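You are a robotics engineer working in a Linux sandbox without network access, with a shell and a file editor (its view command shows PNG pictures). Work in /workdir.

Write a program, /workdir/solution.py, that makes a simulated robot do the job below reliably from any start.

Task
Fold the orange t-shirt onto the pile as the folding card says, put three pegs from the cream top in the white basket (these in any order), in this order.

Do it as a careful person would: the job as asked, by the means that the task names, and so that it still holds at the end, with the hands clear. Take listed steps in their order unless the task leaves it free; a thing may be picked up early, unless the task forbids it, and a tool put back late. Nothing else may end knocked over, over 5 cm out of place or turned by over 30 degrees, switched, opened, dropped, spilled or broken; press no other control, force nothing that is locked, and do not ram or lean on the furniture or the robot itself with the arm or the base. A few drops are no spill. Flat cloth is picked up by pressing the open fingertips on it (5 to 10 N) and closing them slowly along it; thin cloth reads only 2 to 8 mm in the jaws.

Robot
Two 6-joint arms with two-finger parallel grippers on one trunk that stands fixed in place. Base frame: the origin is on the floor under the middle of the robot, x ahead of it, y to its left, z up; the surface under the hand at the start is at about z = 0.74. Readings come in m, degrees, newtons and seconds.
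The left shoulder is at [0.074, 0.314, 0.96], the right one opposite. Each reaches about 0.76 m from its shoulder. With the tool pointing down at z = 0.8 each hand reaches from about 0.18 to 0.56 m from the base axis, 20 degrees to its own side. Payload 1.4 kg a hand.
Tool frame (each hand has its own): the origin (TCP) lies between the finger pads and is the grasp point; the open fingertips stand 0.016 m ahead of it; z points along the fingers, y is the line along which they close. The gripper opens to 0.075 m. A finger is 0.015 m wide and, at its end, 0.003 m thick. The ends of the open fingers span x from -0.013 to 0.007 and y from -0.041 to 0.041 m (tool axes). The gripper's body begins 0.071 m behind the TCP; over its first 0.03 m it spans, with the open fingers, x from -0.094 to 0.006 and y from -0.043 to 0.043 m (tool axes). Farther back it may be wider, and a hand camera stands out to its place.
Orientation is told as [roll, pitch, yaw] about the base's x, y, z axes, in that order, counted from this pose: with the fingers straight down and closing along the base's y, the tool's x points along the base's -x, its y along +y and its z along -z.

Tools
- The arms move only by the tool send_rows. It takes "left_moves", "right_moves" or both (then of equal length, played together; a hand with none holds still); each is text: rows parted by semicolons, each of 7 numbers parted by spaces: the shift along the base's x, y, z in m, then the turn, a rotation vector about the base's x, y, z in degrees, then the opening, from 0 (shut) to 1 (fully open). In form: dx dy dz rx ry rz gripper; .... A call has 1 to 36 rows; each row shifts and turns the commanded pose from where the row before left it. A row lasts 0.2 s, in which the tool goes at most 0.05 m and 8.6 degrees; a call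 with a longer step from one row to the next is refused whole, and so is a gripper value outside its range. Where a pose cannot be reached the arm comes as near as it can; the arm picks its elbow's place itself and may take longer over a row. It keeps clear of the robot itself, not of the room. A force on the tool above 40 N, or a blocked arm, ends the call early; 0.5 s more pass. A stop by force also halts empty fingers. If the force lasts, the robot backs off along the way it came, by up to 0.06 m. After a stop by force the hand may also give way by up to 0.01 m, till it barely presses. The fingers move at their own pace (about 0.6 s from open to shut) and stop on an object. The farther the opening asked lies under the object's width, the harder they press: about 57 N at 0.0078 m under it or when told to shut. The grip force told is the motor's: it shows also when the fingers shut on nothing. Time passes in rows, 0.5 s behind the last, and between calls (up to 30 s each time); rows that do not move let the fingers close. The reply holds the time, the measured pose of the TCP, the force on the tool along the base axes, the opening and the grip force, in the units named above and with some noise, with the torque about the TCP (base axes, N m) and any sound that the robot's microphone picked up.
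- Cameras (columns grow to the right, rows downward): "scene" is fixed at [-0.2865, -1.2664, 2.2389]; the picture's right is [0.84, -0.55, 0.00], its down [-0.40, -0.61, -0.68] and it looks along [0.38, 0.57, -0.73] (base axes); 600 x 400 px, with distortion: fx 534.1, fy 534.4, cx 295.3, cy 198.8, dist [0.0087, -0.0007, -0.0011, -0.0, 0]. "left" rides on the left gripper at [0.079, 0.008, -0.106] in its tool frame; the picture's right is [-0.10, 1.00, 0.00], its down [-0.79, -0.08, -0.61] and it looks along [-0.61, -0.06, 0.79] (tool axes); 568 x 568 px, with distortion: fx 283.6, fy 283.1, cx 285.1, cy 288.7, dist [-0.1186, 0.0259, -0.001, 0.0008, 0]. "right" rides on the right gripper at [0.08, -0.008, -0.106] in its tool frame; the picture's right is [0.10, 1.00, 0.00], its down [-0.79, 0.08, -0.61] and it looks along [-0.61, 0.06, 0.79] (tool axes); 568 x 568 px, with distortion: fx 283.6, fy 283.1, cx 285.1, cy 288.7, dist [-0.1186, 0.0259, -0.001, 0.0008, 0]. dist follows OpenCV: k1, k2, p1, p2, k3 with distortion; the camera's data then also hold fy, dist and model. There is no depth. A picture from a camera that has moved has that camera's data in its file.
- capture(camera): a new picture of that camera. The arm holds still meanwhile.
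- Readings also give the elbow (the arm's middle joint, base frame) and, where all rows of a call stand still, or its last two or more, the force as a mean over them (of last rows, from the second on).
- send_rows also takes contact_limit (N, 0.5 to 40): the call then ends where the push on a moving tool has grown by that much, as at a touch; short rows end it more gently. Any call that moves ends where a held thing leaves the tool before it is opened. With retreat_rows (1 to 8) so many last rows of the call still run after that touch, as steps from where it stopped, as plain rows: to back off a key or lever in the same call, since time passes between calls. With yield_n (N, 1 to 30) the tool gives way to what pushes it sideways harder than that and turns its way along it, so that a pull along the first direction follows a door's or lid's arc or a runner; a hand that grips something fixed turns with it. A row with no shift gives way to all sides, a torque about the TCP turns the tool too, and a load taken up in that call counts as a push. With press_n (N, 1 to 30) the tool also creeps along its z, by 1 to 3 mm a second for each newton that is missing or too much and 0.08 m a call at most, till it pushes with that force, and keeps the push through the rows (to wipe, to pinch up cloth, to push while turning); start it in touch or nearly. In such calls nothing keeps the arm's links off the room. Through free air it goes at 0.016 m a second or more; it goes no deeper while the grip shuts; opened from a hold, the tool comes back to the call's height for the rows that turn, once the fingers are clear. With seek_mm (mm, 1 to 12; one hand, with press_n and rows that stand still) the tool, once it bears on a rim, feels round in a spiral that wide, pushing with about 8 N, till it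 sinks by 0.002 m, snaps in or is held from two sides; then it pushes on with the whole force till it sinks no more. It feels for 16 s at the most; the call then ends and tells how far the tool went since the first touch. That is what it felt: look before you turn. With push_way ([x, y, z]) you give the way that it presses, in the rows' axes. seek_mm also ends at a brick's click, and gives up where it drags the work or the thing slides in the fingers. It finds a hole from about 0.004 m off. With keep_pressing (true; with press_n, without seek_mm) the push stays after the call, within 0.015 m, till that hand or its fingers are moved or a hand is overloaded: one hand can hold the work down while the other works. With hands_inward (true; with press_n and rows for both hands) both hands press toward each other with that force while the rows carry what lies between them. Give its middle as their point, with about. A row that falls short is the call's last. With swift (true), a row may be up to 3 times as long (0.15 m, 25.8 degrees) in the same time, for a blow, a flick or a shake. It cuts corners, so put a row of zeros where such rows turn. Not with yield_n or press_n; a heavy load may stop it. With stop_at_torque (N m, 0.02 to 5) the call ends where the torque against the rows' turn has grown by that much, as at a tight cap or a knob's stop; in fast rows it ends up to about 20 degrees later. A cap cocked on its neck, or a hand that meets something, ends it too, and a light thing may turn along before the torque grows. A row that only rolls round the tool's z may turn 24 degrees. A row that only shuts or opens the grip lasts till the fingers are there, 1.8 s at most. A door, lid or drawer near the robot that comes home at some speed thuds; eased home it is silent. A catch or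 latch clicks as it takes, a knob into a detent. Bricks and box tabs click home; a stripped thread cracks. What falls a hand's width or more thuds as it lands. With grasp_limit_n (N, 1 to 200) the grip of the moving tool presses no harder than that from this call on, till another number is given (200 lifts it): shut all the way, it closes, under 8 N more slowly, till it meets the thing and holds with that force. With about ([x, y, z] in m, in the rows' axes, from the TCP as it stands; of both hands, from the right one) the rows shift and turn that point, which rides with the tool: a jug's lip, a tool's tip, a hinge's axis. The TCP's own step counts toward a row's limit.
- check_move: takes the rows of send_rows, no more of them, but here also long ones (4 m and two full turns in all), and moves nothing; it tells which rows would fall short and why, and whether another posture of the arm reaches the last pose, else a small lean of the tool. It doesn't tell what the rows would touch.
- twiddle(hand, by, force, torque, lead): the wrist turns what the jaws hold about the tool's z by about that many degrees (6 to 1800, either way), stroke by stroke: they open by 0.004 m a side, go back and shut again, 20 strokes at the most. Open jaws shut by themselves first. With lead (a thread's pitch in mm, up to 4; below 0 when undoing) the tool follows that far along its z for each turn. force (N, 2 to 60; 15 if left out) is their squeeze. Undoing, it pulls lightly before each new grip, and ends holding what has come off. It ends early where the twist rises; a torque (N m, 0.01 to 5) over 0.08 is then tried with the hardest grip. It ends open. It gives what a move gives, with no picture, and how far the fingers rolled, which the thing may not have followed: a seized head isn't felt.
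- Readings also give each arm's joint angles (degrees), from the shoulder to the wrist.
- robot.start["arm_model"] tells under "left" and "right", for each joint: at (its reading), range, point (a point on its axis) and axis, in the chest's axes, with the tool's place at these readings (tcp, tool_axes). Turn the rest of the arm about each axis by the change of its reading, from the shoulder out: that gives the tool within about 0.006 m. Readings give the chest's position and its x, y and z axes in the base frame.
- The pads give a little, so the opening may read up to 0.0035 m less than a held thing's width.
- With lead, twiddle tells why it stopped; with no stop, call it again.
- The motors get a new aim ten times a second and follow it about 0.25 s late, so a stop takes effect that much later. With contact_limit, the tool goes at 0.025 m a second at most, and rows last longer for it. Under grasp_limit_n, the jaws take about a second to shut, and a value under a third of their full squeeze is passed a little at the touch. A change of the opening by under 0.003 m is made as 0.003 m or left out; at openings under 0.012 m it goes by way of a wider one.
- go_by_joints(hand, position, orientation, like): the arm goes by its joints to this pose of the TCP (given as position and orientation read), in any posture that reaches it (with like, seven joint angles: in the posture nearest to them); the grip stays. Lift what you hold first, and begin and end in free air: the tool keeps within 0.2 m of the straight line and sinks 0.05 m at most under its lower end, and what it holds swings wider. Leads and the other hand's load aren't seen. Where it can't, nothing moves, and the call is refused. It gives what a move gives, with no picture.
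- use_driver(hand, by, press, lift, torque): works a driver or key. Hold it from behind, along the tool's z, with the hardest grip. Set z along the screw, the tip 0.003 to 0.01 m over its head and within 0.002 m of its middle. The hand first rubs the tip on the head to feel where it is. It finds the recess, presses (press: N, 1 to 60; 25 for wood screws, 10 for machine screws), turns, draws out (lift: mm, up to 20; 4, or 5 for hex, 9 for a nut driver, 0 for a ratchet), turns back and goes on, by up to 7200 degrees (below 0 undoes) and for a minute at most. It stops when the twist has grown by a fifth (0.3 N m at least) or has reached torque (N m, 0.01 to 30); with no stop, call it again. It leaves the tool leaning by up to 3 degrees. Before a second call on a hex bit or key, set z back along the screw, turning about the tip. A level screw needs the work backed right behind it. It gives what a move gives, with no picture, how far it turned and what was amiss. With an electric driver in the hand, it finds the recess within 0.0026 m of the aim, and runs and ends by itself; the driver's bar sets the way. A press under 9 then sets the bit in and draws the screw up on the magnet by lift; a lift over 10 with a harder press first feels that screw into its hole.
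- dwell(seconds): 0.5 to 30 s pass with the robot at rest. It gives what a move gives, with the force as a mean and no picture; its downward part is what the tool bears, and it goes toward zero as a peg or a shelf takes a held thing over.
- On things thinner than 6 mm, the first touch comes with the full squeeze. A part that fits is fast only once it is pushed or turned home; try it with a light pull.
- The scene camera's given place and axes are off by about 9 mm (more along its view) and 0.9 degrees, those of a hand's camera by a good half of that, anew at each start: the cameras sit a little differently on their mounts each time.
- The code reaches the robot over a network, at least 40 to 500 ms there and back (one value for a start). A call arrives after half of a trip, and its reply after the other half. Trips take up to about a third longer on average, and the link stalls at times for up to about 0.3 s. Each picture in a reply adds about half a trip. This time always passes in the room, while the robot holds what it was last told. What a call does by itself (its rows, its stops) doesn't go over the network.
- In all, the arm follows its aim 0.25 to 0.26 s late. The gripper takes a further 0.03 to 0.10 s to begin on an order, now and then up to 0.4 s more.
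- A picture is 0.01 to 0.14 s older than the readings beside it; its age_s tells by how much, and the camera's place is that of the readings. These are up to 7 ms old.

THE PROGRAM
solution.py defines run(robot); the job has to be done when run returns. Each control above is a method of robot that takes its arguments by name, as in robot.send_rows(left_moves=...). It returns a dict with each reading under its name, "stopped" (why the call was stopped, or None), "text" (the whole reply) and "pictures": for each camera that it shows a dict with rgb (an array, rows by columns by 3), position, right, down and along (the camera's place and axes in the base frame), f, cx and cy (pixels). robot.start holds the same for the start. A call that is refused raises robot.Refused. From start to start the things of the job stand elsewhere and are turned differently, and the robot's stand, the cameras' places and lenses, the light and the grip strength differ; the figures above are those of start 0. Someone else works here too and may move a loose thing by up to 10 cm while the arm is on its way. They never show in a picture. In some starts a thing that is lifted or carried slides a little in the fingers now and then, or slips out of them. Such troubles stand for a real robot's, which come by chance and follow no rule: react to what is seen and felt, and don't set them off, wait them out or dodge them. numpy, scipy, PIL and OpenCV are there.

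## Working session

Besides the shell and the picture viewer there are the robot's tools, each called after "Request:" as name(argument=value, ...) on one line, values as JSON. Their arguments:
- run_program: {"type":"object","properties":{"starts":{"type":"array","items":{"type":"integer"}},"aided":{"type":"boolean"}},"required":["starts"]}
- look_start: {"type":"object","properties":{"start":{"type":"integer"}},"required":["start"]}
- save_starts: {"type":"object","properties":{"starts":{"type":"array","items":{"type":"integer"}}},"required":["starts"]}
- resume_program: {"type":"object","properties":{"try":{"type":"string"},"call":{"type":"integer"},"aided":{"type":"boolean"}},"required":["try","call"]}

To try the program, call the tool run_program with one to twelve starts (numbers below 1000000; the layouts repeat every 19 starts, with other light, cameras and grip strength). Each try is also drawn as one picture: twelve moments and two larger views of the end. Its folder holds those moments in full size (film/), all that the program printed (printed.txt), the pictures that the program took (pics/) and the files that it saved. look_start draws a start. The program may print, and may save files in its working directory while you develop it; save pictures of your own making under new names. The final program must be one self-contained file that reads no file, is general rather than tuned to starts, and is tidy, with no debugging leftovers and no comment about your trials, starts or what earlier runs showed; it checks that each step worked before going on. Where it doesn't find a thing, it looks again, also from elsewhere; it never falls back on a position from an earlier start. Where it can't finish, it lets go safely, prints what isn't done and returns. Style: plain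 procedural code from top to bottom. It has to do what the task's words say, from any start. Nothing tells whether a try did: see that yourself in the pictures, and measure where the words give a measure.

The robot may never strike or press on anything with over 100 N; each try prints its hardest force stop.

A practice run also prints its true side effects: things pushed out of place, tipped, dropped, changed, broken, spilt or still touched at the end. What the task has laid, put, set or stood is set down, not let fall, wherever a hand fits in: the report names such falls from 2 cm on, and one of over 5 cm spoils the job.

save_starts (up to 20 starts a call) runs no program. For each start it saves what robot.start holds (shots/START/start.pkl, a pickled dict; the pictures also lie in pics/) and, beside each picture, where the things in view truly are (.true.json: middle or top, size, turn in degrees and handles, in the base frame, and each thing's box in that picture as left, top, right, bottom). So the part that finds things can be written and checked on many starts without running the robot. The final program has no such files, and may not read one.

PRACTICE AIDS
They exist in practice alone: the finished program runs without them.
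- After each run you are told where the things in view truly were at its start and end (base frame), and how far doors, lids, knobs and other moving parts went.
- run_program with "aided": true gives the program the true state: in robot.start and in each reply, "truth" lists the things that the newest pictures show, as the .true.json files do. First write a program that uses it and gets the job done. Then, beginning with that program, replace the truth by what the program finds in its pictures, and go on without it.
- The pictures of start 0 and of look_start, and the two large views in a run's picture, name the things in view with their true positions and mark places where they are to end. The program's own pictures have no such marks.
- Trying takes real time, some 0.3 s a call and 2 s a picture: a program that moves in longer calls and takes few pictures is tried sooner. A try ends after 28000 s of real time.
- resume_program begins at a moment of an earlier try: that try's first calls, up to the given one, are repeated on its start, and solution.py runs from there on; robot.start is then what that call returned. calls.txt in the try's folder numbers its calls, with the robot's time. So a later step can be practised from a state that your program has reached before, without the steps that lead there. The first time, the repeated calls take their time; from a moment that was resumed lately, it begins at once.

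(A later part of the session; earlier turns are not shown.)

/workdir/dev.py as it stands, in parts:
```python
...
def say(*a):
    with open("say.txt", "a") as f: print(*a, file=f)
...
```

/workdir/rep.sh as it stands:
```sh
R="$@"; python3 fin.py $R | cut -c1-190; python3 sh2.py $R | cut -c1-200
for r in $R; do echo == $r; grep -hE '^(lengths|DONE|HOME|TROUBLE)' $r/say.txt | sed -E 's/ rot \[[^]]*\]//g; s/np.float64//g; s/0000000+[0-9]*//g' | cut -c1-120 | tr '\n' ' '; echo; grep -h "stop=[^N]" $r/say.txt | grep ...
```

View /workdir/v/a.png

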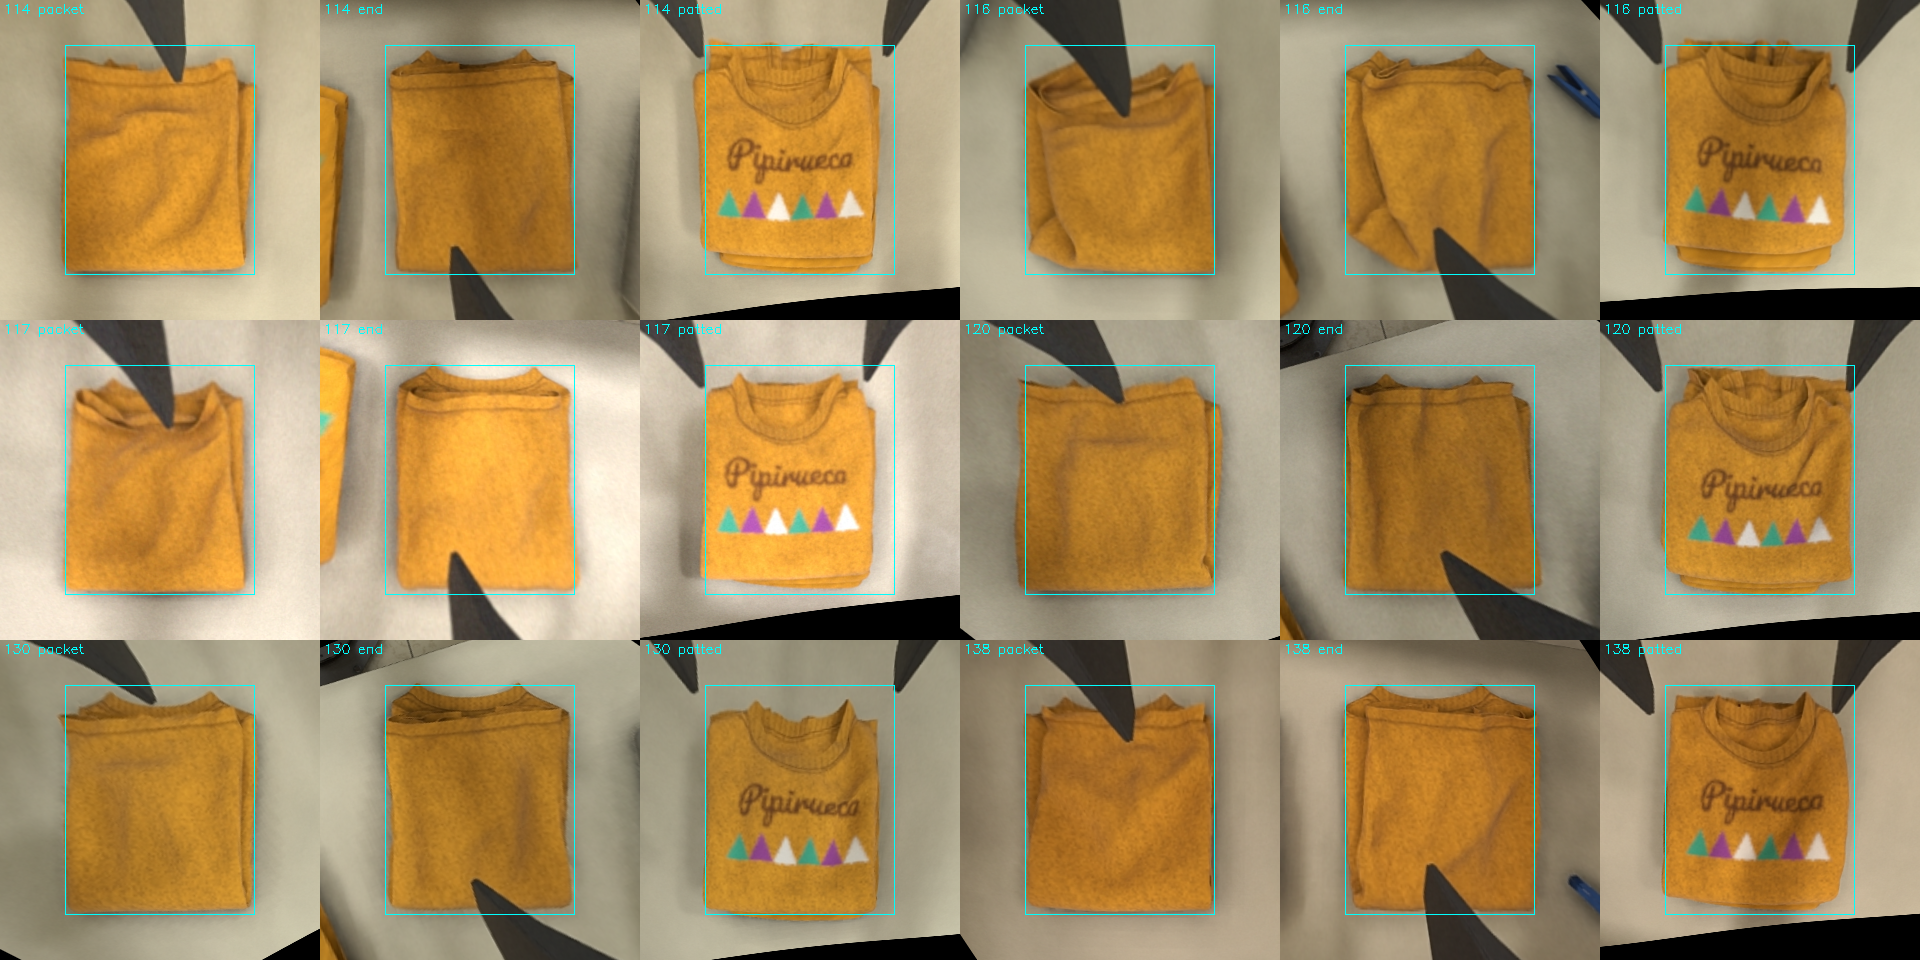

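```bash
cd /workdir && for r in runs/032_*; do echo $r; grep -hE "^(basket seen|lowered|resting|TROUBLE|ROUND|peg held)" $r/say.txt | sed -E 's/array//g; s/np.float64//g; s/([0-9]\.[0-9]{2})[0-9]+/\1/g; s/ +/ /g' | cut -c1-120; done | head -150
```

```text
runs/032_start114
basket seen [0.40 0.31 1.48] 0.64 [ 0. 16. 0.]
basket seen [0.40 0.30 1.57] 0.68 [ 0. -8. 87.26]
ROUND 0 [0.40 0.30 1.57] [([0.42 , 0.45, 3.11]), ([ 0.22, -0.55, 1.81]), ([ 0.32 , 0.47, -2.55])] 3
peg held 0.01 28.3 l [-0.4 0.5 -0. ] rot [-0.2 0. 0. ]
basket seen [0.40 0.3 1.57] 0.52 [ 0. -8. 0.]
resting left 0.03 (([0.40 , 0.3 , 0.74]), 'drop', 1, 'tilt', 0, 'lean', 28, 'yaw', 0)
basket seen [0.40 0.3 1.57] 0.58 [0. 0. 0.]
lowered [9.15 0.61 2.06]
peg held 0.01 27.9 l [-0.1 0.3 0. ] rot [-0.1 0. 0. ]
basket seen [0.42 0.3 1.57] 0.51 [16. 0. 0.]
resting left 0.20 (([0.46 , 0.33, 0.74]), 'drop', 1, 'tilt', 0, 'lean', 0, 'yaw', -41)
basket seen [0.43 0.3 1.57] 0.56 [8. 0. 0.]
resting left 0.16 (([0.46, 0.33, 0.74]), 'drop', 1, 'tilt', 0, 'lean', 0, 'yaw', 5)
lowered [ 3.56 -0.04 6.32]
peg held 0.01 28.0 r [-1. -0.1 0. ] rot [0.1 0.1 0.1]
resting right 0.03 (([0.3 , 0. , 0.74]), 'drop', 1, 'tilt', 0, 'lean', 0, 'yaw', 51)
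lowered [6.75 2.10 0.99]
peg held 0.01 28.2 l [0.6 0.4 0. ] rot [ 0. -0. -0.1]
basket seen [0.41 0.3 1.57] 0.51 [-16. 0. 0.]
resting left 0.24 (([0.46 , 0.26 , 0.74]), 'drop', 1, 'tilt', 0, 'lean', 1, 'yaw', 41)
basket seen [0.43 0.29 1.48] 0.60 [ 16. -8. -87.26]
resting left 0.07 (([0.42, 0.25, 0.74]), 'drop', 1, 'tilt', 0, 'lean', 1, 'yaw', -7)
lowered [ 3.41 -0.33 2.48]
basket seen [0.40 0.3 1.57] 0.65 [-24. 8. 87.26]
basket seen [0.40 0.3 1.48] 0.76 [ 0. 0. -87.26]
ROUND 1 [0.40 0.3 1.48] [([ 0.46 , 0.33, -3.05]), ([0.41, 0.29, 3.13 ]), ([0.44, 0.25, 3.01])] 0
runs/032_start116
basket seen [0.70 0.04 1.04] 0.61 [ 24. 8. -261.79]
basket seen [0.70 0.04 1.04] 0.69 [0. 0. 0.]
ROUND 0 [0.70 0.04 1.04] [([ 0.32 , 0.09, -2.39]), ([ 0.26, -0.64, 2.78]), ([ 0.44 , 0.26, -2.39])] 3
peg held 0.01 27.5 l [0.1 0.6 0. ] rot [-0.1 -0. -0.2]
basket seen [0.69 0.02 1.30] 0.58 [ -8. -16. 261.79]
resting left 0.23 (([0.66, 0.06, 0.75]), 'drop', 6, 'tilt', 4, 'lean', 44, 'yaw', -22)
basket seen [0.70 0.03 1.30] 0.67 [8. 8. 0.]
resting left 0.25 (([0.68, 0.04, 0.75]), 'drop', 5, 'tilt', 11, 'lean', 49, 'yaw', -23)
lowered [2.63 0.13 0.08]
peg held 0.01 30.4 l [-0.9 0.2 0. ] rot [-0.1 -0. 0.2]
basket seen [0.69 0.02 1.30] 0.59 [-8. -8. 0.]
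resting left 0.45 (([0.65, 0.00, 0.75]), 'drop', 10, 'tilt', 11, 'lean', 49, 'yaw', -27)
basket seen [0.70 0.03 1.30] 0.60 [8. 8. 0.]
resting left 0.49 (([ 0.65, -0.00 , 0.75]), 'drop', 10, 'tilt', 11, 'lean', 49, 'yaw', -27)
lowered [ 1.59 -0.01 1.59]
peg held 0.01 29.3 r [ 0.4 -1.1 0.3] rot [ 0.2 -0.1 -0. ]
resting right 0.03 (([0.3 , 0. , 0.74]), 'drop', 1, 'tilt', 0, 'lean', 6, 'yaw', 51)
lowered [ 3.41 1.93 -2.05]
peg held 0.01 27.9 l [-0.1 0. -0. ] rot [-0. -0. -0.1]
basket seen [0.70 0.03 1.30] 0.56 [0. 0. 0.]
resting left 0.51 (([0.69, 0.08, 0.75]), 'drop', 10, 'tilt', 14, 'lean', 51, 'yaw', 4)
basket seen [0.70 0.02 1.30] 0.68 [ 0. -8. 0.]
resting left 0.56 (([0.67, 0.06, 0.76 ]), 'drop', 16, 'tilt', 7, 'lean', 46, 'yaw', -21)
lowered [-1.73 0.45 -4.63 ]
basket seen [0.69 0.03 1.04] 0.57 [ -8. 8. -261.79]
basket seen [0.70 0.02 1.30] 0.68 [ 8. -8. 261.79]
ROUND 1 [0.70 0.02 1.30] [([ 0.67 , -0.00, 2.64]), ([0.69, 0.04, 2.43])] 0
runs/032_start117
basket seen [0.44 0.42 1.74] 0.71 [0. 0. 0.]
basket seen [0.44 0.42 1.74] 0.73 [0. 0. 0.]
ROUND 0 [0.44 0.42 1.74] [([0.41, 0.65, 2.48]), ([0.25, 0.39, 2.91]), ([ 0.54, -0.60, 0.95])] 3
peg held 0.01 26.6 l [-3.8 -1.4 14. ] rot [ 0.5 0.3 -0.3]
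basket seen [0.44 0.42 1.74] 0.53 [0. 0. 0.]
resting left 0.03 (([0.44, 0.42, 0.74]), 'drop', 1, 'tilt', 0, 'lean', 13, 'yaw', 18)
basket seen [0.44 0.42 1.74] 0.66 [0. 0. 0.]
lowered [3.41 1.09 1.32]
peg held 0.01 30.0 l [ 0.1 -0. 0.1] rot [-0.1 0. 0.1]
basket seen [0.44 0.42 1.74] 0.53 [ 0. -8. 0.]
resting left 0.06 (([0.44, 0.38, 0.74]), 'drop', 1, 'tilt', 0, 'lean', 6, 'yaw', 12)
basket seen [0.44 0.42 1.74] 0.67 [0. 0. 0.]
lowered [3.90 1.57 1.06]
peg held 0.01 30.1 r [ 1.4 -1.4 2. ] rot [0.3 0.4 0.2]
resting right 0.08 (([ 0.3 , -0.03 , 0.74]), 'drop', 2, 'tilt', 0, 'lean', 30, 'yaw', 73)
lowered [ 0.90 1.37 -2.43]
peg held 0.01 29.7 l [-0.2 0.4 0. ] rot [ 0.1 0.1 -0. ]
basket seen [0.44 0.42 1.74] 0.52 [0. 0. 0.]
resting left 0.45 (([0.44 , 0.42 , 0.75]), 'drop', 15, 'tilt', 0, 'lean', 1, 'yaw', 17)
basket seen [0.44 0.42 1.74] 0.59 [0. 0. 0.]
lowered [5.89 2.29 0.05]
basket seen [0.44 0.42 1.74] 0.71 [-8. 0. 0.]
basket seen [0.44 0.42 1.74] 0.73 [8. 0. 0.]
ROUND 1 [0.44 0.42 1.74] [([ 0.44, 0.38, -2.94]), ([ 0.45, 0.42, -2.89])] 0
runs/032_start120
basket seen [0.52 0.33 1.04] 0.81 [0. 0. 0.]
basket seen [0.52 0.33 1.04] 0.83 [0. 0. 0.]
ROUND 0 [0.52 0.33 1.04] [([ 0.38 , 0.50, -2.84]), ([ 0.28, -0.50, 1.41]), ([ 0.30, 0.38, -2.77])] 3
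peg held 0.01 28.0 l [-0.4 0.2 -0.3] rot [-0.1 0. 0. ]
basket seen [0.53 0.33 1.13] 0.58 [ 8. 0. 87.26]
resting left 0.03 (([0.52, 0.33, 0.74]), 'drop', 1, 'tilt', 0, 'lean', 1, 'yaw', 5)
basket seen [0.53 0.33 1.13] 0.64 [0. 0. 0.]
lowered [1.51 1.10 0.87]
peg held 0.01 27.8 l [-0.2 0.6 -0. ] rot [-0.2 -0. 0. ]
basket seen [0.53 0.32 1.13] 0.58 [ 0. -8. 0.]
resting left 0.06 (([0.52, 0.29, 0.74 ]), 'drop', 1, 'tilt', 0, 'lean', 0, 'yaw', -1)
basket seen [0.53 0.32 1.13] 0.66 [0. 0. 0.]
lowered [2.78 0.05 1.93]
peg held 0.01 27.6 r [-0.3 -0.1 0.3] rot [ 0.1 -0. -0. ]
resting right 0.03 (([0.32, 0. , 0.74]), 'drop', 1, 'tilt', 0, 'lean', 0, 'yaw', 49)
lowered [4.47 3.12 1.47]
peg held 0.01 27.5 l [-0.6 0.6 -0. ] rot [-0.2 -0. -0. ]
basket seen [0.53 0.33 1.13] 0.56 [0. 8. 0.]
resting left 0.14 (([0.50, 0.38, 0.74]), 'drop', 1, 'tilt', 0, 'lean', 1, 'yaw', 11)
basket seen [0.53 0.33 1.13] 0.71 [0. 0. 0.]
lowered [8.11 3.23 3.61]
basket seen [0.52 0.34 1.13] 0.77 [-8. 8. 0.]
basket seen [0.52 0.33 1.04] 0.83 [ 0. -8. -87.26]
ROUND 1 [0.52 0.33 1.04] [([ 0.51, 0.39, -2.93]), ([0.51, 0.29, 3.11]), ([ 0.52, 0.34, -3.03])] 0
runs/032_start130
basket seen [0.47 0.35 1.48] 0.76 [0. 0. 0.]
basket seen [0.47 0.34 1.57] 0.77 [ 0. -8. 87.26]
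ROUND 0 [0.47 0.34 1.57] [([0.41 , 0.52, 3.10]), ([ 0.28, -0.61, -3.00]), ([0.64 , 0.32, 1.36 ])] 3
peg held 0.01 28.4 l [ 0.4 -0.6 -0. ] rot [ 0. -0. 0.1]
basket seen [0.48 0.34 1.57] 0.54 [8. 0. 0.]
resting left 0.03 (([0.48 , 0.34 , 0.74]), 'drop', 1, 'tilt', 0, 'lean', 1, 'yaw', 7)
basket seen [0.48 0.34 1.57] 0.59 [0. 0. 0.]
lowered [5.64 0.92 4.49]
peg held 0.01 29.2 l [1.8 0.1 2.1] rot [-0.5 0.1 0.1]
basket seen [0.48 0.34 1.48] 0.54 [ 0. -8. -87.26]
resting left 0.13 (([0.44, 0.39 , 0.74]), 'drop', 1, 'tilt', 0, 'lean', 19, 'yaw', 14)
basket seen [0.48 0.34 1.48] 0.69 [0. 0. 0.]
lowered [3.56 1.64 8.90]
peg held 0.01 28.7 r [ 1. -2.7 0.7] rot [-0.6 0.3 0.1]
resting right 0.03 (([0.33, 0. , 0.74]), 'drop', 1, 'tilt', 0, 'lean', 5, 'yaw', 48)
lowered [2.30 2.16 2.41]
peg held 0.01 30.4 l [0. 0. 0.] rot [0. 0. 0.]
basket seen [0.47 0.34 1.57] 0.54 [-8. 0. 87.26]
resting left 0.09 (([0.48 , 0.30 , 0.74]), 'drop', 1, 'tilt', 0, 'lean', 1, 'yaw', 1)
basket seen [0.48 0.34 1.57] 0.62 [8. 0. 0.]
resting left 0.07 (([0.48 , 0.30 , 0.74]), 'drop', 1, 'tilt', 0, 'lean', 1, 'yaw', 1)
lowered [5.77 0.53 3.90]
basket seen [0.47 0.34 1.48] 0.74 [ -8. 8. -87.26]
basket seen [0.47 0.34 1.48] 0.77 [ 0. -8. 0.]
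ROUND 1 [0.47 0.34 1.48] [([ 0.48, 0.30, -3.13]), ([ 0.45, 0.39, -2.90]), ([ 0.47 , 0.34, -3.01])] 0
runs/032_start138
basket seen [0.74 0.22 1.57] 0.60 [ 0. 8. 1570.79]
basket seen [0.75 0.24 1.57] 0.65 [ 8. 16. 0.]
ROUND 0 [0.75 0.24 1.57] [([0.45, 0.43, 2.81]), ([0.45, 0.14, 0.96]), ([ 0.24, -0.61, -2.97])] 3
peg held 0.01 26.7 l [-0.3 -0.4 0.8] rot [ 0.1 0.1 -0. ]
basket seen [0.75 0.24 1.57] 0.49 [0. 0. 0.]
resting left 0.47 (([0.71 , 0.24 , 0.76]), 'drop', 12, 'tilt', 11, 'lean', 49, 'yaw', -2)
basket seen [0.76 0.24 1.57] 0.61 [8. 0. 0.]
resting left 0.57 (([0.72 , 0.24 , 0.76]), 'drop', 15, 'tilt', 14, 'lean', 51, 'yaw', -2)
lowered [14.39 -1.33 29.19]
basket seen [0.76 0.24 1.57] 0.59 [0. 0. 0.]
resting left 0.71 (([0.73 , 0.24 , 0.76]), 'drop', 19, 'tilt', 18, 'lean', 54, 'yaw', -2)
basket seen [0.76 0.24 1.57] 0.62 [8. 0. 0.]
resting left 0.88 (([0.73, 0.24, 0.77]), 'drop', 24, 'tilt', 18, 'lean', 54, 'yaw', -2)
lowered [11.30 -0.42 16.91]
peg held 0.01 29.8 l [-0.8 2.4 8.4] rot [-0.3 -0.3 0.3]
basket seen [0.76 0.24 1.57] 0.55 [-8. 0. 0.]
resting left 0.58 (([0.72 , 0.25 , 0.76]), 'drop', 16, 'tilt', 11, 'lean', 49, 'yaw', -4)
basket seen [0.77 0.25 1.48] 0.61 [ 16. 8. -87.26]
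```

```bash
cd /workdir && cat fin.py; cat sh2.py; for r in runs/02[5-9]_* runs/03*; do echo -n "${r#runs/} "; grep -h "^variant" $r/say.txt | python3 -c "
import sys,re
t=sys.stdin.read()
print(re.findall(r\"'(short|behind|landing|top|stroke|rest)': ([0-9.]+)\",t))"; done | sed "s/[(')]//g" | awk '{k=$0; sub(/^[^ ]+ /,"",k); a[k]=a[k]" "$1} END{for(k in a) print k, a[k]}' | cut -c1-420
```

```text
# fin.py runs... : true end state of the shirt in the top pile shirt's frame (mm)
import pickle,sys,numpy as np
from core import *
np.set_printoptions(precision=0,suppress=True,linewidth=200)
for run in sys.argv[1:]:
    L=pickle.load(open(run+'/log.pkl','rb')); A=[t for _,_,c in L for t in c.get('truth',[]) if 'centre' in t]
    P=[t for t in A if t['name']=='folded orange t-shirt' and t['centre'][2]>.76]; S=[t for t in A if t['name']=='orange t-shirt'][-1]
    if not P: print(run,'no pile'); continue
    f=np.r_[P[-1]['centre'][:2],np.radians(P[-1]['yaw']+90)]; F=lambda p:np.round(1000*to_frame(f,np.array(p))).astype(int).tolist()
    if len(sys.argv)==2: print(S)
    C=np.array(F(S['corners'])); C=C[np.argsort(np.arctan2(C[:,1],C[:,0]))]
    print(run[-9:],'centre',F(S['centre']),'neck',F(S['neck']),'corners(nr,fr,fl,nl)',C.tolist(),'top',round(1000*(S['top_z']-.782)),'low',round(1000*(min(c[2] for c in S['corners']+S['own_corners'])-.782)),'pile moved',np.round(1000*(np.array(P[-1]['centre'][:2])-P[0]['centre'][:2])),P[-1]['yaw']-P[0]['yaw'])
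# sh2.py runs: neck minus hem along the packet, before and after the flip
import pickle,sys,numpy as np
from core import *
np.set_printoptions(precision=0,suppress=True,linewidth=200)
for run in sys.argv[1:]:
    L=pickle.load(open(run+'/log.pkl','rb')); out=[]
    for tag in ('half','end','done','patted'):
        try: n,job,e=pickle.load(open(f'{run}/mark_{tag}.pkl','rb'))
        except FileNotFoundError: continue
        S=[t for _,_,c in L[:n+1] for t in c.get('truth',[]) if t['name']=='orange t-shirt' and 'neck' in t][-1]
        f=e.get('shirt',e.get('pile')); F=lambda p:1000*to_frame(f,to_world(job['first'],to_frame(job['true0'],np.array(p))))
        H=F(S['own_corners'][:2]); N=F(S['neck']); C=F(S['corners'])
        out.append(f"{tag}: neck {N} hem-neck u{H[:,0]-N[0]} v{H[:,1].mean()-N[1]:.0f} len {np.ptp(C[:,0]):.0f}")
    w=[l.split(']')[0][8:]+']' for l in open(run+'/say.txt').read().split('MARK end')[-1].split('\n') if l.startswith('pinched')]
    print(run[5:8],run.split('start')[-1],' | '.join(out[:2]+out[3:] or out),''.join(w).replace('0.00',''))
[short, 0.031, behind, 0.028, landing, 0.063, rest, 0.016, top, 0.152, stroke, 1.1]  031_start105 031_start109 031_start110 031_start119 031_start137 031_start170
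[short, 0.033, behind, 0.028, landing, 0.063, rest, 0.016, top, 0.152, stroke, 1.1]  030_start100 030_start77 030_start83 030_start85 030_start86 030_start88
[short, 0.032, behind, 0.028, landing, 0.063, rest, 0.016, top, 0.152, stroke, 1.1]  032_start114 032_start116 032_start117 032_start120 032_start130 032_start138
[short, 0.037, behind, 0.028, landing, 0.063, rest, 0.016, top, 0.152, stroke, 1.1]  029_start118 029_start151 029_start78 029_start89 029_start90 029_start91
[short, 0.03, behind, 0.028, landing, 0.066, rest, 0.016, stroke, 1.1]  025_start39 025_start52 025_start55 025_start59 025_start66 025_start81 026_start25 026_start30 026_start46 026_start53 026_start70 026_start71 027_start46 028_start46
```

```bash
cd /workdir && python3 fin.py runs/029_* runs/030_* runs/031_* runs/032_* | cut -c1-170; python3 sh2.py runs/029_* runs/030_* runs/031_* runs/032_* | cut -d'|' -f2- | cut -c1-150; python3 fin.py runs/032_start116 | head -1 | cut -c1-1200
```

```text
_start118 centre [29, 15] neck [109, 11] corners(nr,fr,fl,nl) [[-72, -60], [119, -82], [137, 72], [-49, 115]] top 42 low -24 pile moved [-1.  2.] -5.0
_start151 centre [-6, -5] neck [92, -1] corners(nr,fr,fl,nl) [[-97, -91], [107, -74], [103, 90], [-106, 76]] top 28 low 5 pile moved [-9.  1.] -2.0
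9_start78 centre [1, -16] neck [106, -29] corners(nr,fr,fl,nl) [[-99, -106], [107, -104], [94, 80], [-84, 80]] top 28 low 1 pile moved [22. -3.] -6.0
9_start89 centre [3, -9] neck [96, -14] corners(nr,fr,fl,nl) [[-99, -95], [115, -92], [119, 69], [-87, 81]] top 28 low -5 pile moved [0. 7.] -4.0
9_start90 centre [-8, -12] neck [87, -3] corners(nr,fr,fl,nl) [[-93, -110], [112, -81], [92, 67], [-100, 74]] top 38 low 1 pile moved [ 5. 11.] -11.0
9_start91 centre [-11, -12] neck [87, 2] corners(nr,fr,fl,nl) [[-99, -112], [108, -98], [97, 87], [-114, 76]] top 29 low -1 pile moved [7. 0.] 1.0
_start100 centre [-4, -12] neck [91, -19] corners(nr,fr,fl,nl) [[-90, -101], [88, -119], [109, 81], [-97, 83]] top 31 low -4 pile moved [-22.  -1.] -22.0
0_start77 centre [2, -9] neck [91, -12] corners(nr,fr,fl,nl) [[-75, -98], [119, -84], [112, 86], [-94, 77]] top 35 low 1 pile moved [0. 4.] 0.0
0_start83 centre [6, -19] neck [101, -10] corners(nr,fr,fl,nl) [[-89, -112], [119, -92], [121, 77], [-90, 76]] top 26 low -15 pile moved [0. 3.] 3.0
0_start85 centre [-7, -6] neck [92, -2] corners(nr,fr,fl,nl) [[-102, -98], [105, -107], [111, 82], [-86, 91]] top 35 low 3 pile moved [-8. -1.] 4.0
0_start86 centre [228, 420] neck [427, 421] corners(nr,fr,fl,nl) [[398, 329], [410, 521], [24, 544], [0, 360]] top 2 low -40 pile moved [0. 0.] 0.0
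0_start88 centre [-3, -7] neck [94, -5] corners(nr,fr,fl,nl) [[-94, -105], [112, -85], [107, 85], [-99, 82]] top 29 low 4 pile moved [3. 2.] 1.0
_start105 centre [-2, -2] neck [90, -7] corners(nr,fr,fl,nl) [[-99, -94], [109, -98], [116, 84], [-94, 90]] top 30 low 1 pile moved [ 7. -5.] -2.0
_start109 centre [0, 6] neck [92, 18] corners(nr,fr,fl,nl) [[-88, -93], [126, -58], [102, 102], [-99, 94]] top 35 low -4 pile moved [  5. -10.] -1.0
_start110 centre [-4, 4] neck [100, 4] corners(nr,fr,fl,nl) [[-100, -89], [90, -90], [101, 100], [-101, 97]] top 28 low 5 pile moved [ -6. -11.] 0.0
_start119 centre [-10, 2] neck [92, 5] corners(nr,fr,fl,nl) [[-109, -87], [83, -90], [95, 88], [-85, 96]] top 36 low 6 pile moved [ 1. -4.] -1.0
_start137 centre [-7, 8] neck [93, 1] corners(nr,fr,fl,nl) [[-106, -74], [97, -88], [115, 81], [-91, 103]] top 33 low 2 pile moved [3. 1.] -4.0
_start170 centre [-2, -6] neck [88, 11] corners(nr,fr,fl,nl) [[-88, -97], [117, -76], [117, 79], [-103, 66]] top 28 low 2 pile moved [-1. -4.] 0.0
_start114 centre [-1, 10] neck [91, 10] corners(nr,fr,fl,nl) [[-97, -79], [120, -72], [119, 91], [-94, 96]] top 29 low 5 pile moved [-3. -1.] -2.0
_start116 centre [3, 0] neck [94, -13] corners(nr,fr,fl,nl) [[-78, -93], [117, -77], [120, 82], [-86, 91]] top 31 low 4 pile moved [8. 9.] -2.0
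_start117 centre [-6, 10] neck [95, 11] corners(nr,fr,fl,nl) [[-98, -77], [108, -66], [101, 89], [-105, 100]] top 27 low 2 pile moved [ 2. -2.] -3.0
_start120 centre [-8, -5] neck [81, -6] corners(nr,fr,fl,nl) [[-102, -100], [104, -102], [113, 73], [-96, 88]] top 30 low 5 pile moved [25. -3.] 5.0
_start130 centre [-14, 5] neck [84, -9] corners(nr,fr,fl,nl) [[-114, -78], [88, -91], [97, 89], [-106, 98]] top 31 low 5 pile moved [3. 6.] 4.0
_start138 centre [-9, 0] neck [90, -4] corners(nr,fr,fl,nl) [[-98, -86], [90, -76], [102, 91], [-105, 87]] top 30 low 4 pile moved [ 9. -3.] -1.0
 end: neck [102.  -4.] hem-neck u[-15. -22.] v14 len 201 | patted: neck [101.  15.] hem-neck u[32. 14.] v-19 len 213 [5, 68][8]
 end: neck [94.  7.] hem-neck u[-8.  2.] v-4 len 201 | patted: neck [90. -3.] hem-neck u[9. 7.] v8 len 210 [56, 58]
 end: neck [104.  14.] hem-neck u[-30. -18.] v-4 len 198 | patted: neck [103. -12.] hem-neck u[-8. -1.] v3 len 209 [74, 6]
 end: neck [99.  6.] hem-neck u[-4.  3.] v5 len 203 | patted: neck [98. -2.] hem-neck u[17. 16.] v-5 len 219 [68, 65]
 end: neck [101.  -1.] hem-neck u[ 4. -0.] v-14 len 200 | patted: neck [90.  7.] hem-neck u[3. 6.] v10 len 210 [74, 65]
 end: neck [100.  -6.] hem-neck u[ 1. -1.] v16 len 199 | patted: neck [89. -2.] hem-neck u[16.  4.] v-11 len 214 [6, 72]
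 end: neck [107.  -1.] hem-neck u[ -1. -25.] v7 len 197 | patted: neck [ 85. -19.] hem-neck u[9. 4.] v7 len 204 [43, 67][7]
 end: neck [94.  9.] hem-neck u[ 1. 12.] v6 len 200 | patted: neck [ 91. -12.] hem-neck u[20. 19.] v-7 len 208 [72, 58]
 end: neck [94. -2.] hem-neck u[6. 7.] v1 len 205 | patted: neck [95. -1.] hem-neck u[21. 19.] v2 len 213 [64, 7]
 end: neck [94. -4.] hem-neck u[11.  7.] v16 len 213 | patted: neck [91.  1.] hem-neck u[14. 19.] v-6 len 209 [43, 76][65]
030 86  [24, 22][16, 32][28][02, 0.0][0.0, 0.0][0.0, 0.0][0.0, 0.0][0.0, 0.0][0.0, 0.0][0.0, 0.0][0.0, 0.0]
 end: neck [103.   5.] hem-neck u[-15.  -4.] v-4 len 196 | patted: neck [94. -3.] hem-neck u[ 6. 11.] v0 len 208 [75, 58]
 end: neck [100.   4.] hem-neck u[-2.  3.] v3 len 203 | patted: neck [90. -8.] hem-neck u[22.  5.] v-9 len 222 [76, 72]
 end: neck [96. -0.] hem-neck u[-10.   1.] v14 len 192 | patted: neck [94. 17.] hem-neck u[11. 20.] v-13 len 218 [61, 65]
 end: neck [102.   2.] hem-neck u[-13. -15.] v-0 len 206 | patted: neck [101.   1.] hem-neck u[ 1. -5.] v-0 len 204 [53, 82]
 end: neck [103.  -1.] hem-neck u[ -7. -15.] v4 len 202 | patted: neck [93. -3.] hem-neck u[ 7. -8.] v4 len 214 [24, 78][75]
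 end: neck [96.  0.] hem-neck u[-8. -2.] v4 len 202 | patted: neck [95.  2.] hem-neck u[9. 5.] v-8 len 220 [61, 58]
 end: neck [ 97. -13.] hem-neck u[ 7. -5.] v7 len 212 | patted: neck [86.  5.] hem-neck u[19. 15.] v-1 len 222 [54, 76]
 end: neck [96.  1.] hem-neck u[-0.  4.] v7 len 198 | patted: neck [94. 12.] hem-neck u[28. 21.] v-3 len 219 [85, 61]
 end: neck [96.  9.] hem-neck u[-8.  4.] v3 len 193 | patted: neck [ 91. -10.] hem-neck u[-4. 25.] v4 len 206 [75, 54]
 end: neck [99. -7.] hem-neck u[-23. -10.] v13 len 205 | patted: neck [94.  8.] hem-neck u[-7.  5.] v-4 len 210 [41, 67][67]
 end: neck [89.  1.] hem-neck u[6. 4.] v5 len 199 | patted: neck [80. -7.] hem-neck u[18. 22.] v-1 len 217 [51, 66]
 end: neck [103.   9.] hem-neck u[-10. -16.] v-9 len 210 | patted: neck [80. -6.] hem-neck u[14.  2.] v18 len 209 [44, 59][73]
 end: neck [98. 10.] hem-neck u[-7. -5.] v-19 len 204 | patted: neck [ 88. -12.] hem-neck u[ 13. -26.] v13 len 212 [62, 31][39][43][55]
{'name': 'orange t-shirt', 'centre': [0.487, -0.651, 0.794], 'corners': [[0.577, -0.755, 0.786], [0.621, -0.602, 0.787], [0.424, -0.54, 0.791], [0.385, -0.72, 0.787]], 'top_z': 0.813, 'own_corners': [[0.575, -0.657, 0.798], [0.59, -0.713, 0.798], [0.497, -0.619, 0.794], [0.499, -0.695, 0.79]], 'lies_open': 0.27, 'neck': [0.571, -0.687, 0.798]}
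```

```bash
cd /workdir && cat > mv.py <<'E'
import pickle,sys,glob,numpy as np,re
for run in sorted(glob.glob('runs/02[5-9]_*')+glob.glob('runs/03*')):
    txt=open(run+'/say.txt').read(); out=[]
    for m in re.finditer(r'^peg seen \[.*?\] \[(.*?)\]',txt,re.M):
        c=np.array(m[1].split(),float)
        if np.hypot(*c[:2])>25: out.append(f"peg jump {c.round()}")
    out+=re.findall(r'^TROUBLE (.{0,50})',txt,re.M)+re.findall(r'^peg not seen',txt,re.M)
    for m in re.finditer(r'^near \S+ \[(.*?)\]',txt,re.M):
        c=np.array(m[1].split(),float)
        if np.hypot(*c[:2])>45: out.append(f"near {c.round()}")
    for m in re.finditer(r'^basket seen \[.*?\] (\S+) \[(.*?)\]',txt,re.M):
        c=np.array(m[2].split(),float)
        if np.hypot(*c[:2])>35: out.append(f"basket {m[1][:4]} {c.round()}")
    if out: print(run,out)
E
python3 mv.py | cut -c1-260; grep -l "left the\|slid in\|slipp" runs/0[23]*/say.txt | head -20
```

```text
runs/026_start53 ['Traceback (most recent call last):']
runs/030_start85 ['peg jump [ 1. 62.  6.]']
runs/030_start86 ['Traceback (most recent call last):']
runs/031_start105 ['basket 0.23 [  24.  -32. -698.]']
runs/031_start110 ['peg jump [ -3. -30. -97.]', 'peg jump [ -7. -45. -60.]']
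runs/031_start119 ['peg jump [-12. -37.  85.]']
runs/031_start137 ['the fingers missed a peg Traceback (most recent ca']
runs/031_start170 ['peg jump [  31.   34. -192.]', 'peg jump [  21.   25. -125.]']
runs/032_start116 ['peg jump [-22. -21.   6.]']
runs/032_start138 ['peg jump [-10. -31. -25.]']
runs/020_start42/say.txt
runs/022_start50/say.txt
runs/027_start46/say.txt
runs/029_start118/say.txt
runs/029_start151/say.txt
runs/029_start90/say.txt
runs/029_start91/say.txt
runs/030_start86/say.txt
```

```bash
cd /workdir && grep -h "left the\|slid in\|slipp" runs/0[23]*/say.txt | cut -c1-330 | head -12; cat > mv2.py <<'E'
import pickle,sys,glob,numpy as np
# things whose true place jumps between two sightings although no hand was near
for run in sorted(glob.glob('runs/0[23]*')):
    try: L=pickle.load(open(run+'/log.pkl','rb'))
    except Exception: continue
    first={}
    T=[(i,t) for i,(_,_,r) in enumerate(L) for t in r.get('truth',[]) if t['name'] in('white basket','orange t-shirt','blue scrap tray')]
    for name,key in (('white basket','top'),('blue scrap tray','centre')):
        P=[(i,np.array(t[key][:2])) for i,t in T if t['name']==name and key in t]
        for (i,a),(j,b) in zip(P,P[1:]):
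            if np.linalg.norm(a-b)>.025: print(run,name,i,j,a,b)
    P=[(i,np.array(t['centre'][:2])) for i,t in T if t['name']=='orange t-shirt' and 'centre' in t and t.get('lies_open',0)>.97]
    for (i,a),(j,b) in zip(P,P[1:]):
        if np.linalg.norm(a-b)>.02: print(run,'shirt',i,j,a,b)
E
python3 mv2.py | head -20; grep -n "peg" runs/030_start85/say.txt | cut -c1-160 | head -20
```

```text
  #183 send_rows [] t=344.8 wall=1283 stop=stopped in row 3 (right hand): the held thing left the tool; the commanded pose is now the measured one | r [0.5535, -0.5993, 0.8428] F[-1.5, 0.9, -1.9] w0.0 0.1 stopped in row 3 (right hand): the held thing left the tool; the commanded pose is now the measured one
TROUBLE a peg has slipped out of the fingers Traceback (most recent call last):
    raise Trouble("a peg has slipped out of the fingers")
<run_path>.Trouble: a peg has slipped out of the fingers
  #142 send_rows [] t=261.0 wall=1376 stop=stopped in row 1 (left hand): the held thing left the tool; the commanded pose is now the measured one | l [0.4643, 0.4159, 0.8675] F[0.1, -0.4, 0.7] w0.0 42.7 heard: thud stopped in row 1 (left hand): the held thing left the tool; the commanded pose is now the measured one
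TROUBLE a peg has slipped out of the fingers Traceback (most recent call last):
    raise Trouble("a peg has slipped out of the fingers")
<run_path>.Trouble: a peg has slipped out of the fingers
  #14 send_rows [] t=235.6 wall=1225 stop=stopped in row 2 (right hand): the held thing left the tool; the commanded pose is now the measured one | l [0.2902, 0.1464, 0.762] F[-0.2, 0.5, 3.8] w0.0137 0.1 | r [0.294, 0.0132, 0.7672] F[-1.3, -1.3, 3.1] w0.0127 4.9 stopped in row 2 (right hand): the held thing left the tool; the co
  #113 send_rows [] t=188.9 wall=1291 stop=stopped in row 11 (left hand): the held thing left the tool; the commanded pose is now the measured one | l [0.2771, 0.1421, 0.7632] F[-0.5, 0.7, 2.0] w0.016 4.1 stopped in row 11 (left hand): the held thing left the tool; the commanded pose is now the measured one
  #107 send_rows [] t=195.4 wall=1214 stop=stopped in row 10 (left hand): the held thing left the tool; the commanded pose is now the measured one | l [0.2999, 0.1215, 0.7638] F[-0.1, 0.5, 1.8] w0.016 2.3 | r [0.2991, 0.0124, 0.7738] F[-0.7, -0.1, 2.9] w0.016 2.7 stopped in row 10 (left hand): the held thing left the tool; the c
  #107 send_rows [] t=194.3 wall=1213 stop=stopped in row 10 (right hand): the held thing left the tool; the commanded pose is now the measured one | l [0.3083, 0.0421, 0.7694] F[0.4, 0.8, 2.2] w0.0183 1.3 | r [0.3349, -0.0734, 0.769] F[-0.5, -0.1, 3.3] w0.0152 2.4 stopped in row 10 (right hand): the held thing left the tool; th
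1:variant {'short': 0.033, 'fan': 0.25, 'inset': 0.031, 'half trim': 0.6, 'half stroke': 1.0, 'open end': {}, 'hem end': {}, 'behind': 0.028, 'landing': 0.063, 
271:peg grasp left [0.354  0.2919 0.8894] 0.10922921884930442
273:peg seen [0.3554 0.2956 0.8967] [1.3894 3.7145 7.3055]
274:peg grasp left [0.3554 0.2956 0.8967] 0.1787140717702356
277:peg seen [0.3562 0.3572 0.9025] [ 0.7695 61.5237  5.7263]
279:peg grasp left [0.3562 0.3572 0.9025] 0.09256371749601747
281:peg seen [0.3577 0.3821 0.9481] [ 1.4995 24.9464 45.6715]
282:peg grasp left [0.3577 0.3821 0.9481] 0.07802633056465327
284:peg seen [0.3577 0.3806 0.9422] [-0.0394 -1.5235 -5.8826]
285:peg grasp left [0.3577 0.3806 0.9422] 0.0799891521336534
288:peg seen [0.3629 0.3806 0.9289] [  5.2466   0.054  -13.3391]
294:peg held 0.0133 26.0 l [-2.9  1.1 -0.4] rot [-0.7  0.1  0.4]
306:peg grasp left [ 0.3146  0.1923 -2.8735] 0.0013657932141812545
308:peg seen [ 0.3186  0.1927 -2.8855] [  4.0407   0.4463 -12.0478]
309:peg grasp left [ 0.3186  0.1927 -2.8855] 0.0013657932141812545
312:peg seen [ 0.3211  0.1913 -2.8953] [ 2.51   -1.4248 -9.7807]
318:peg held 0.014 29.8 l [-1.4  2.2 -0.3] rot [-0.6  0.1  0.2]
331:peg grasp right [ 0.2675 -0.8013  2.5582] 1.1619315054746433
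333:peg seen [ 0.2734 -0.8014  2.5619] [ 5.9051 -0.0853  3.6148]
334:peg grasp right [ 0.2734 -0.8014  2.5619] 1.3568701417877118
```

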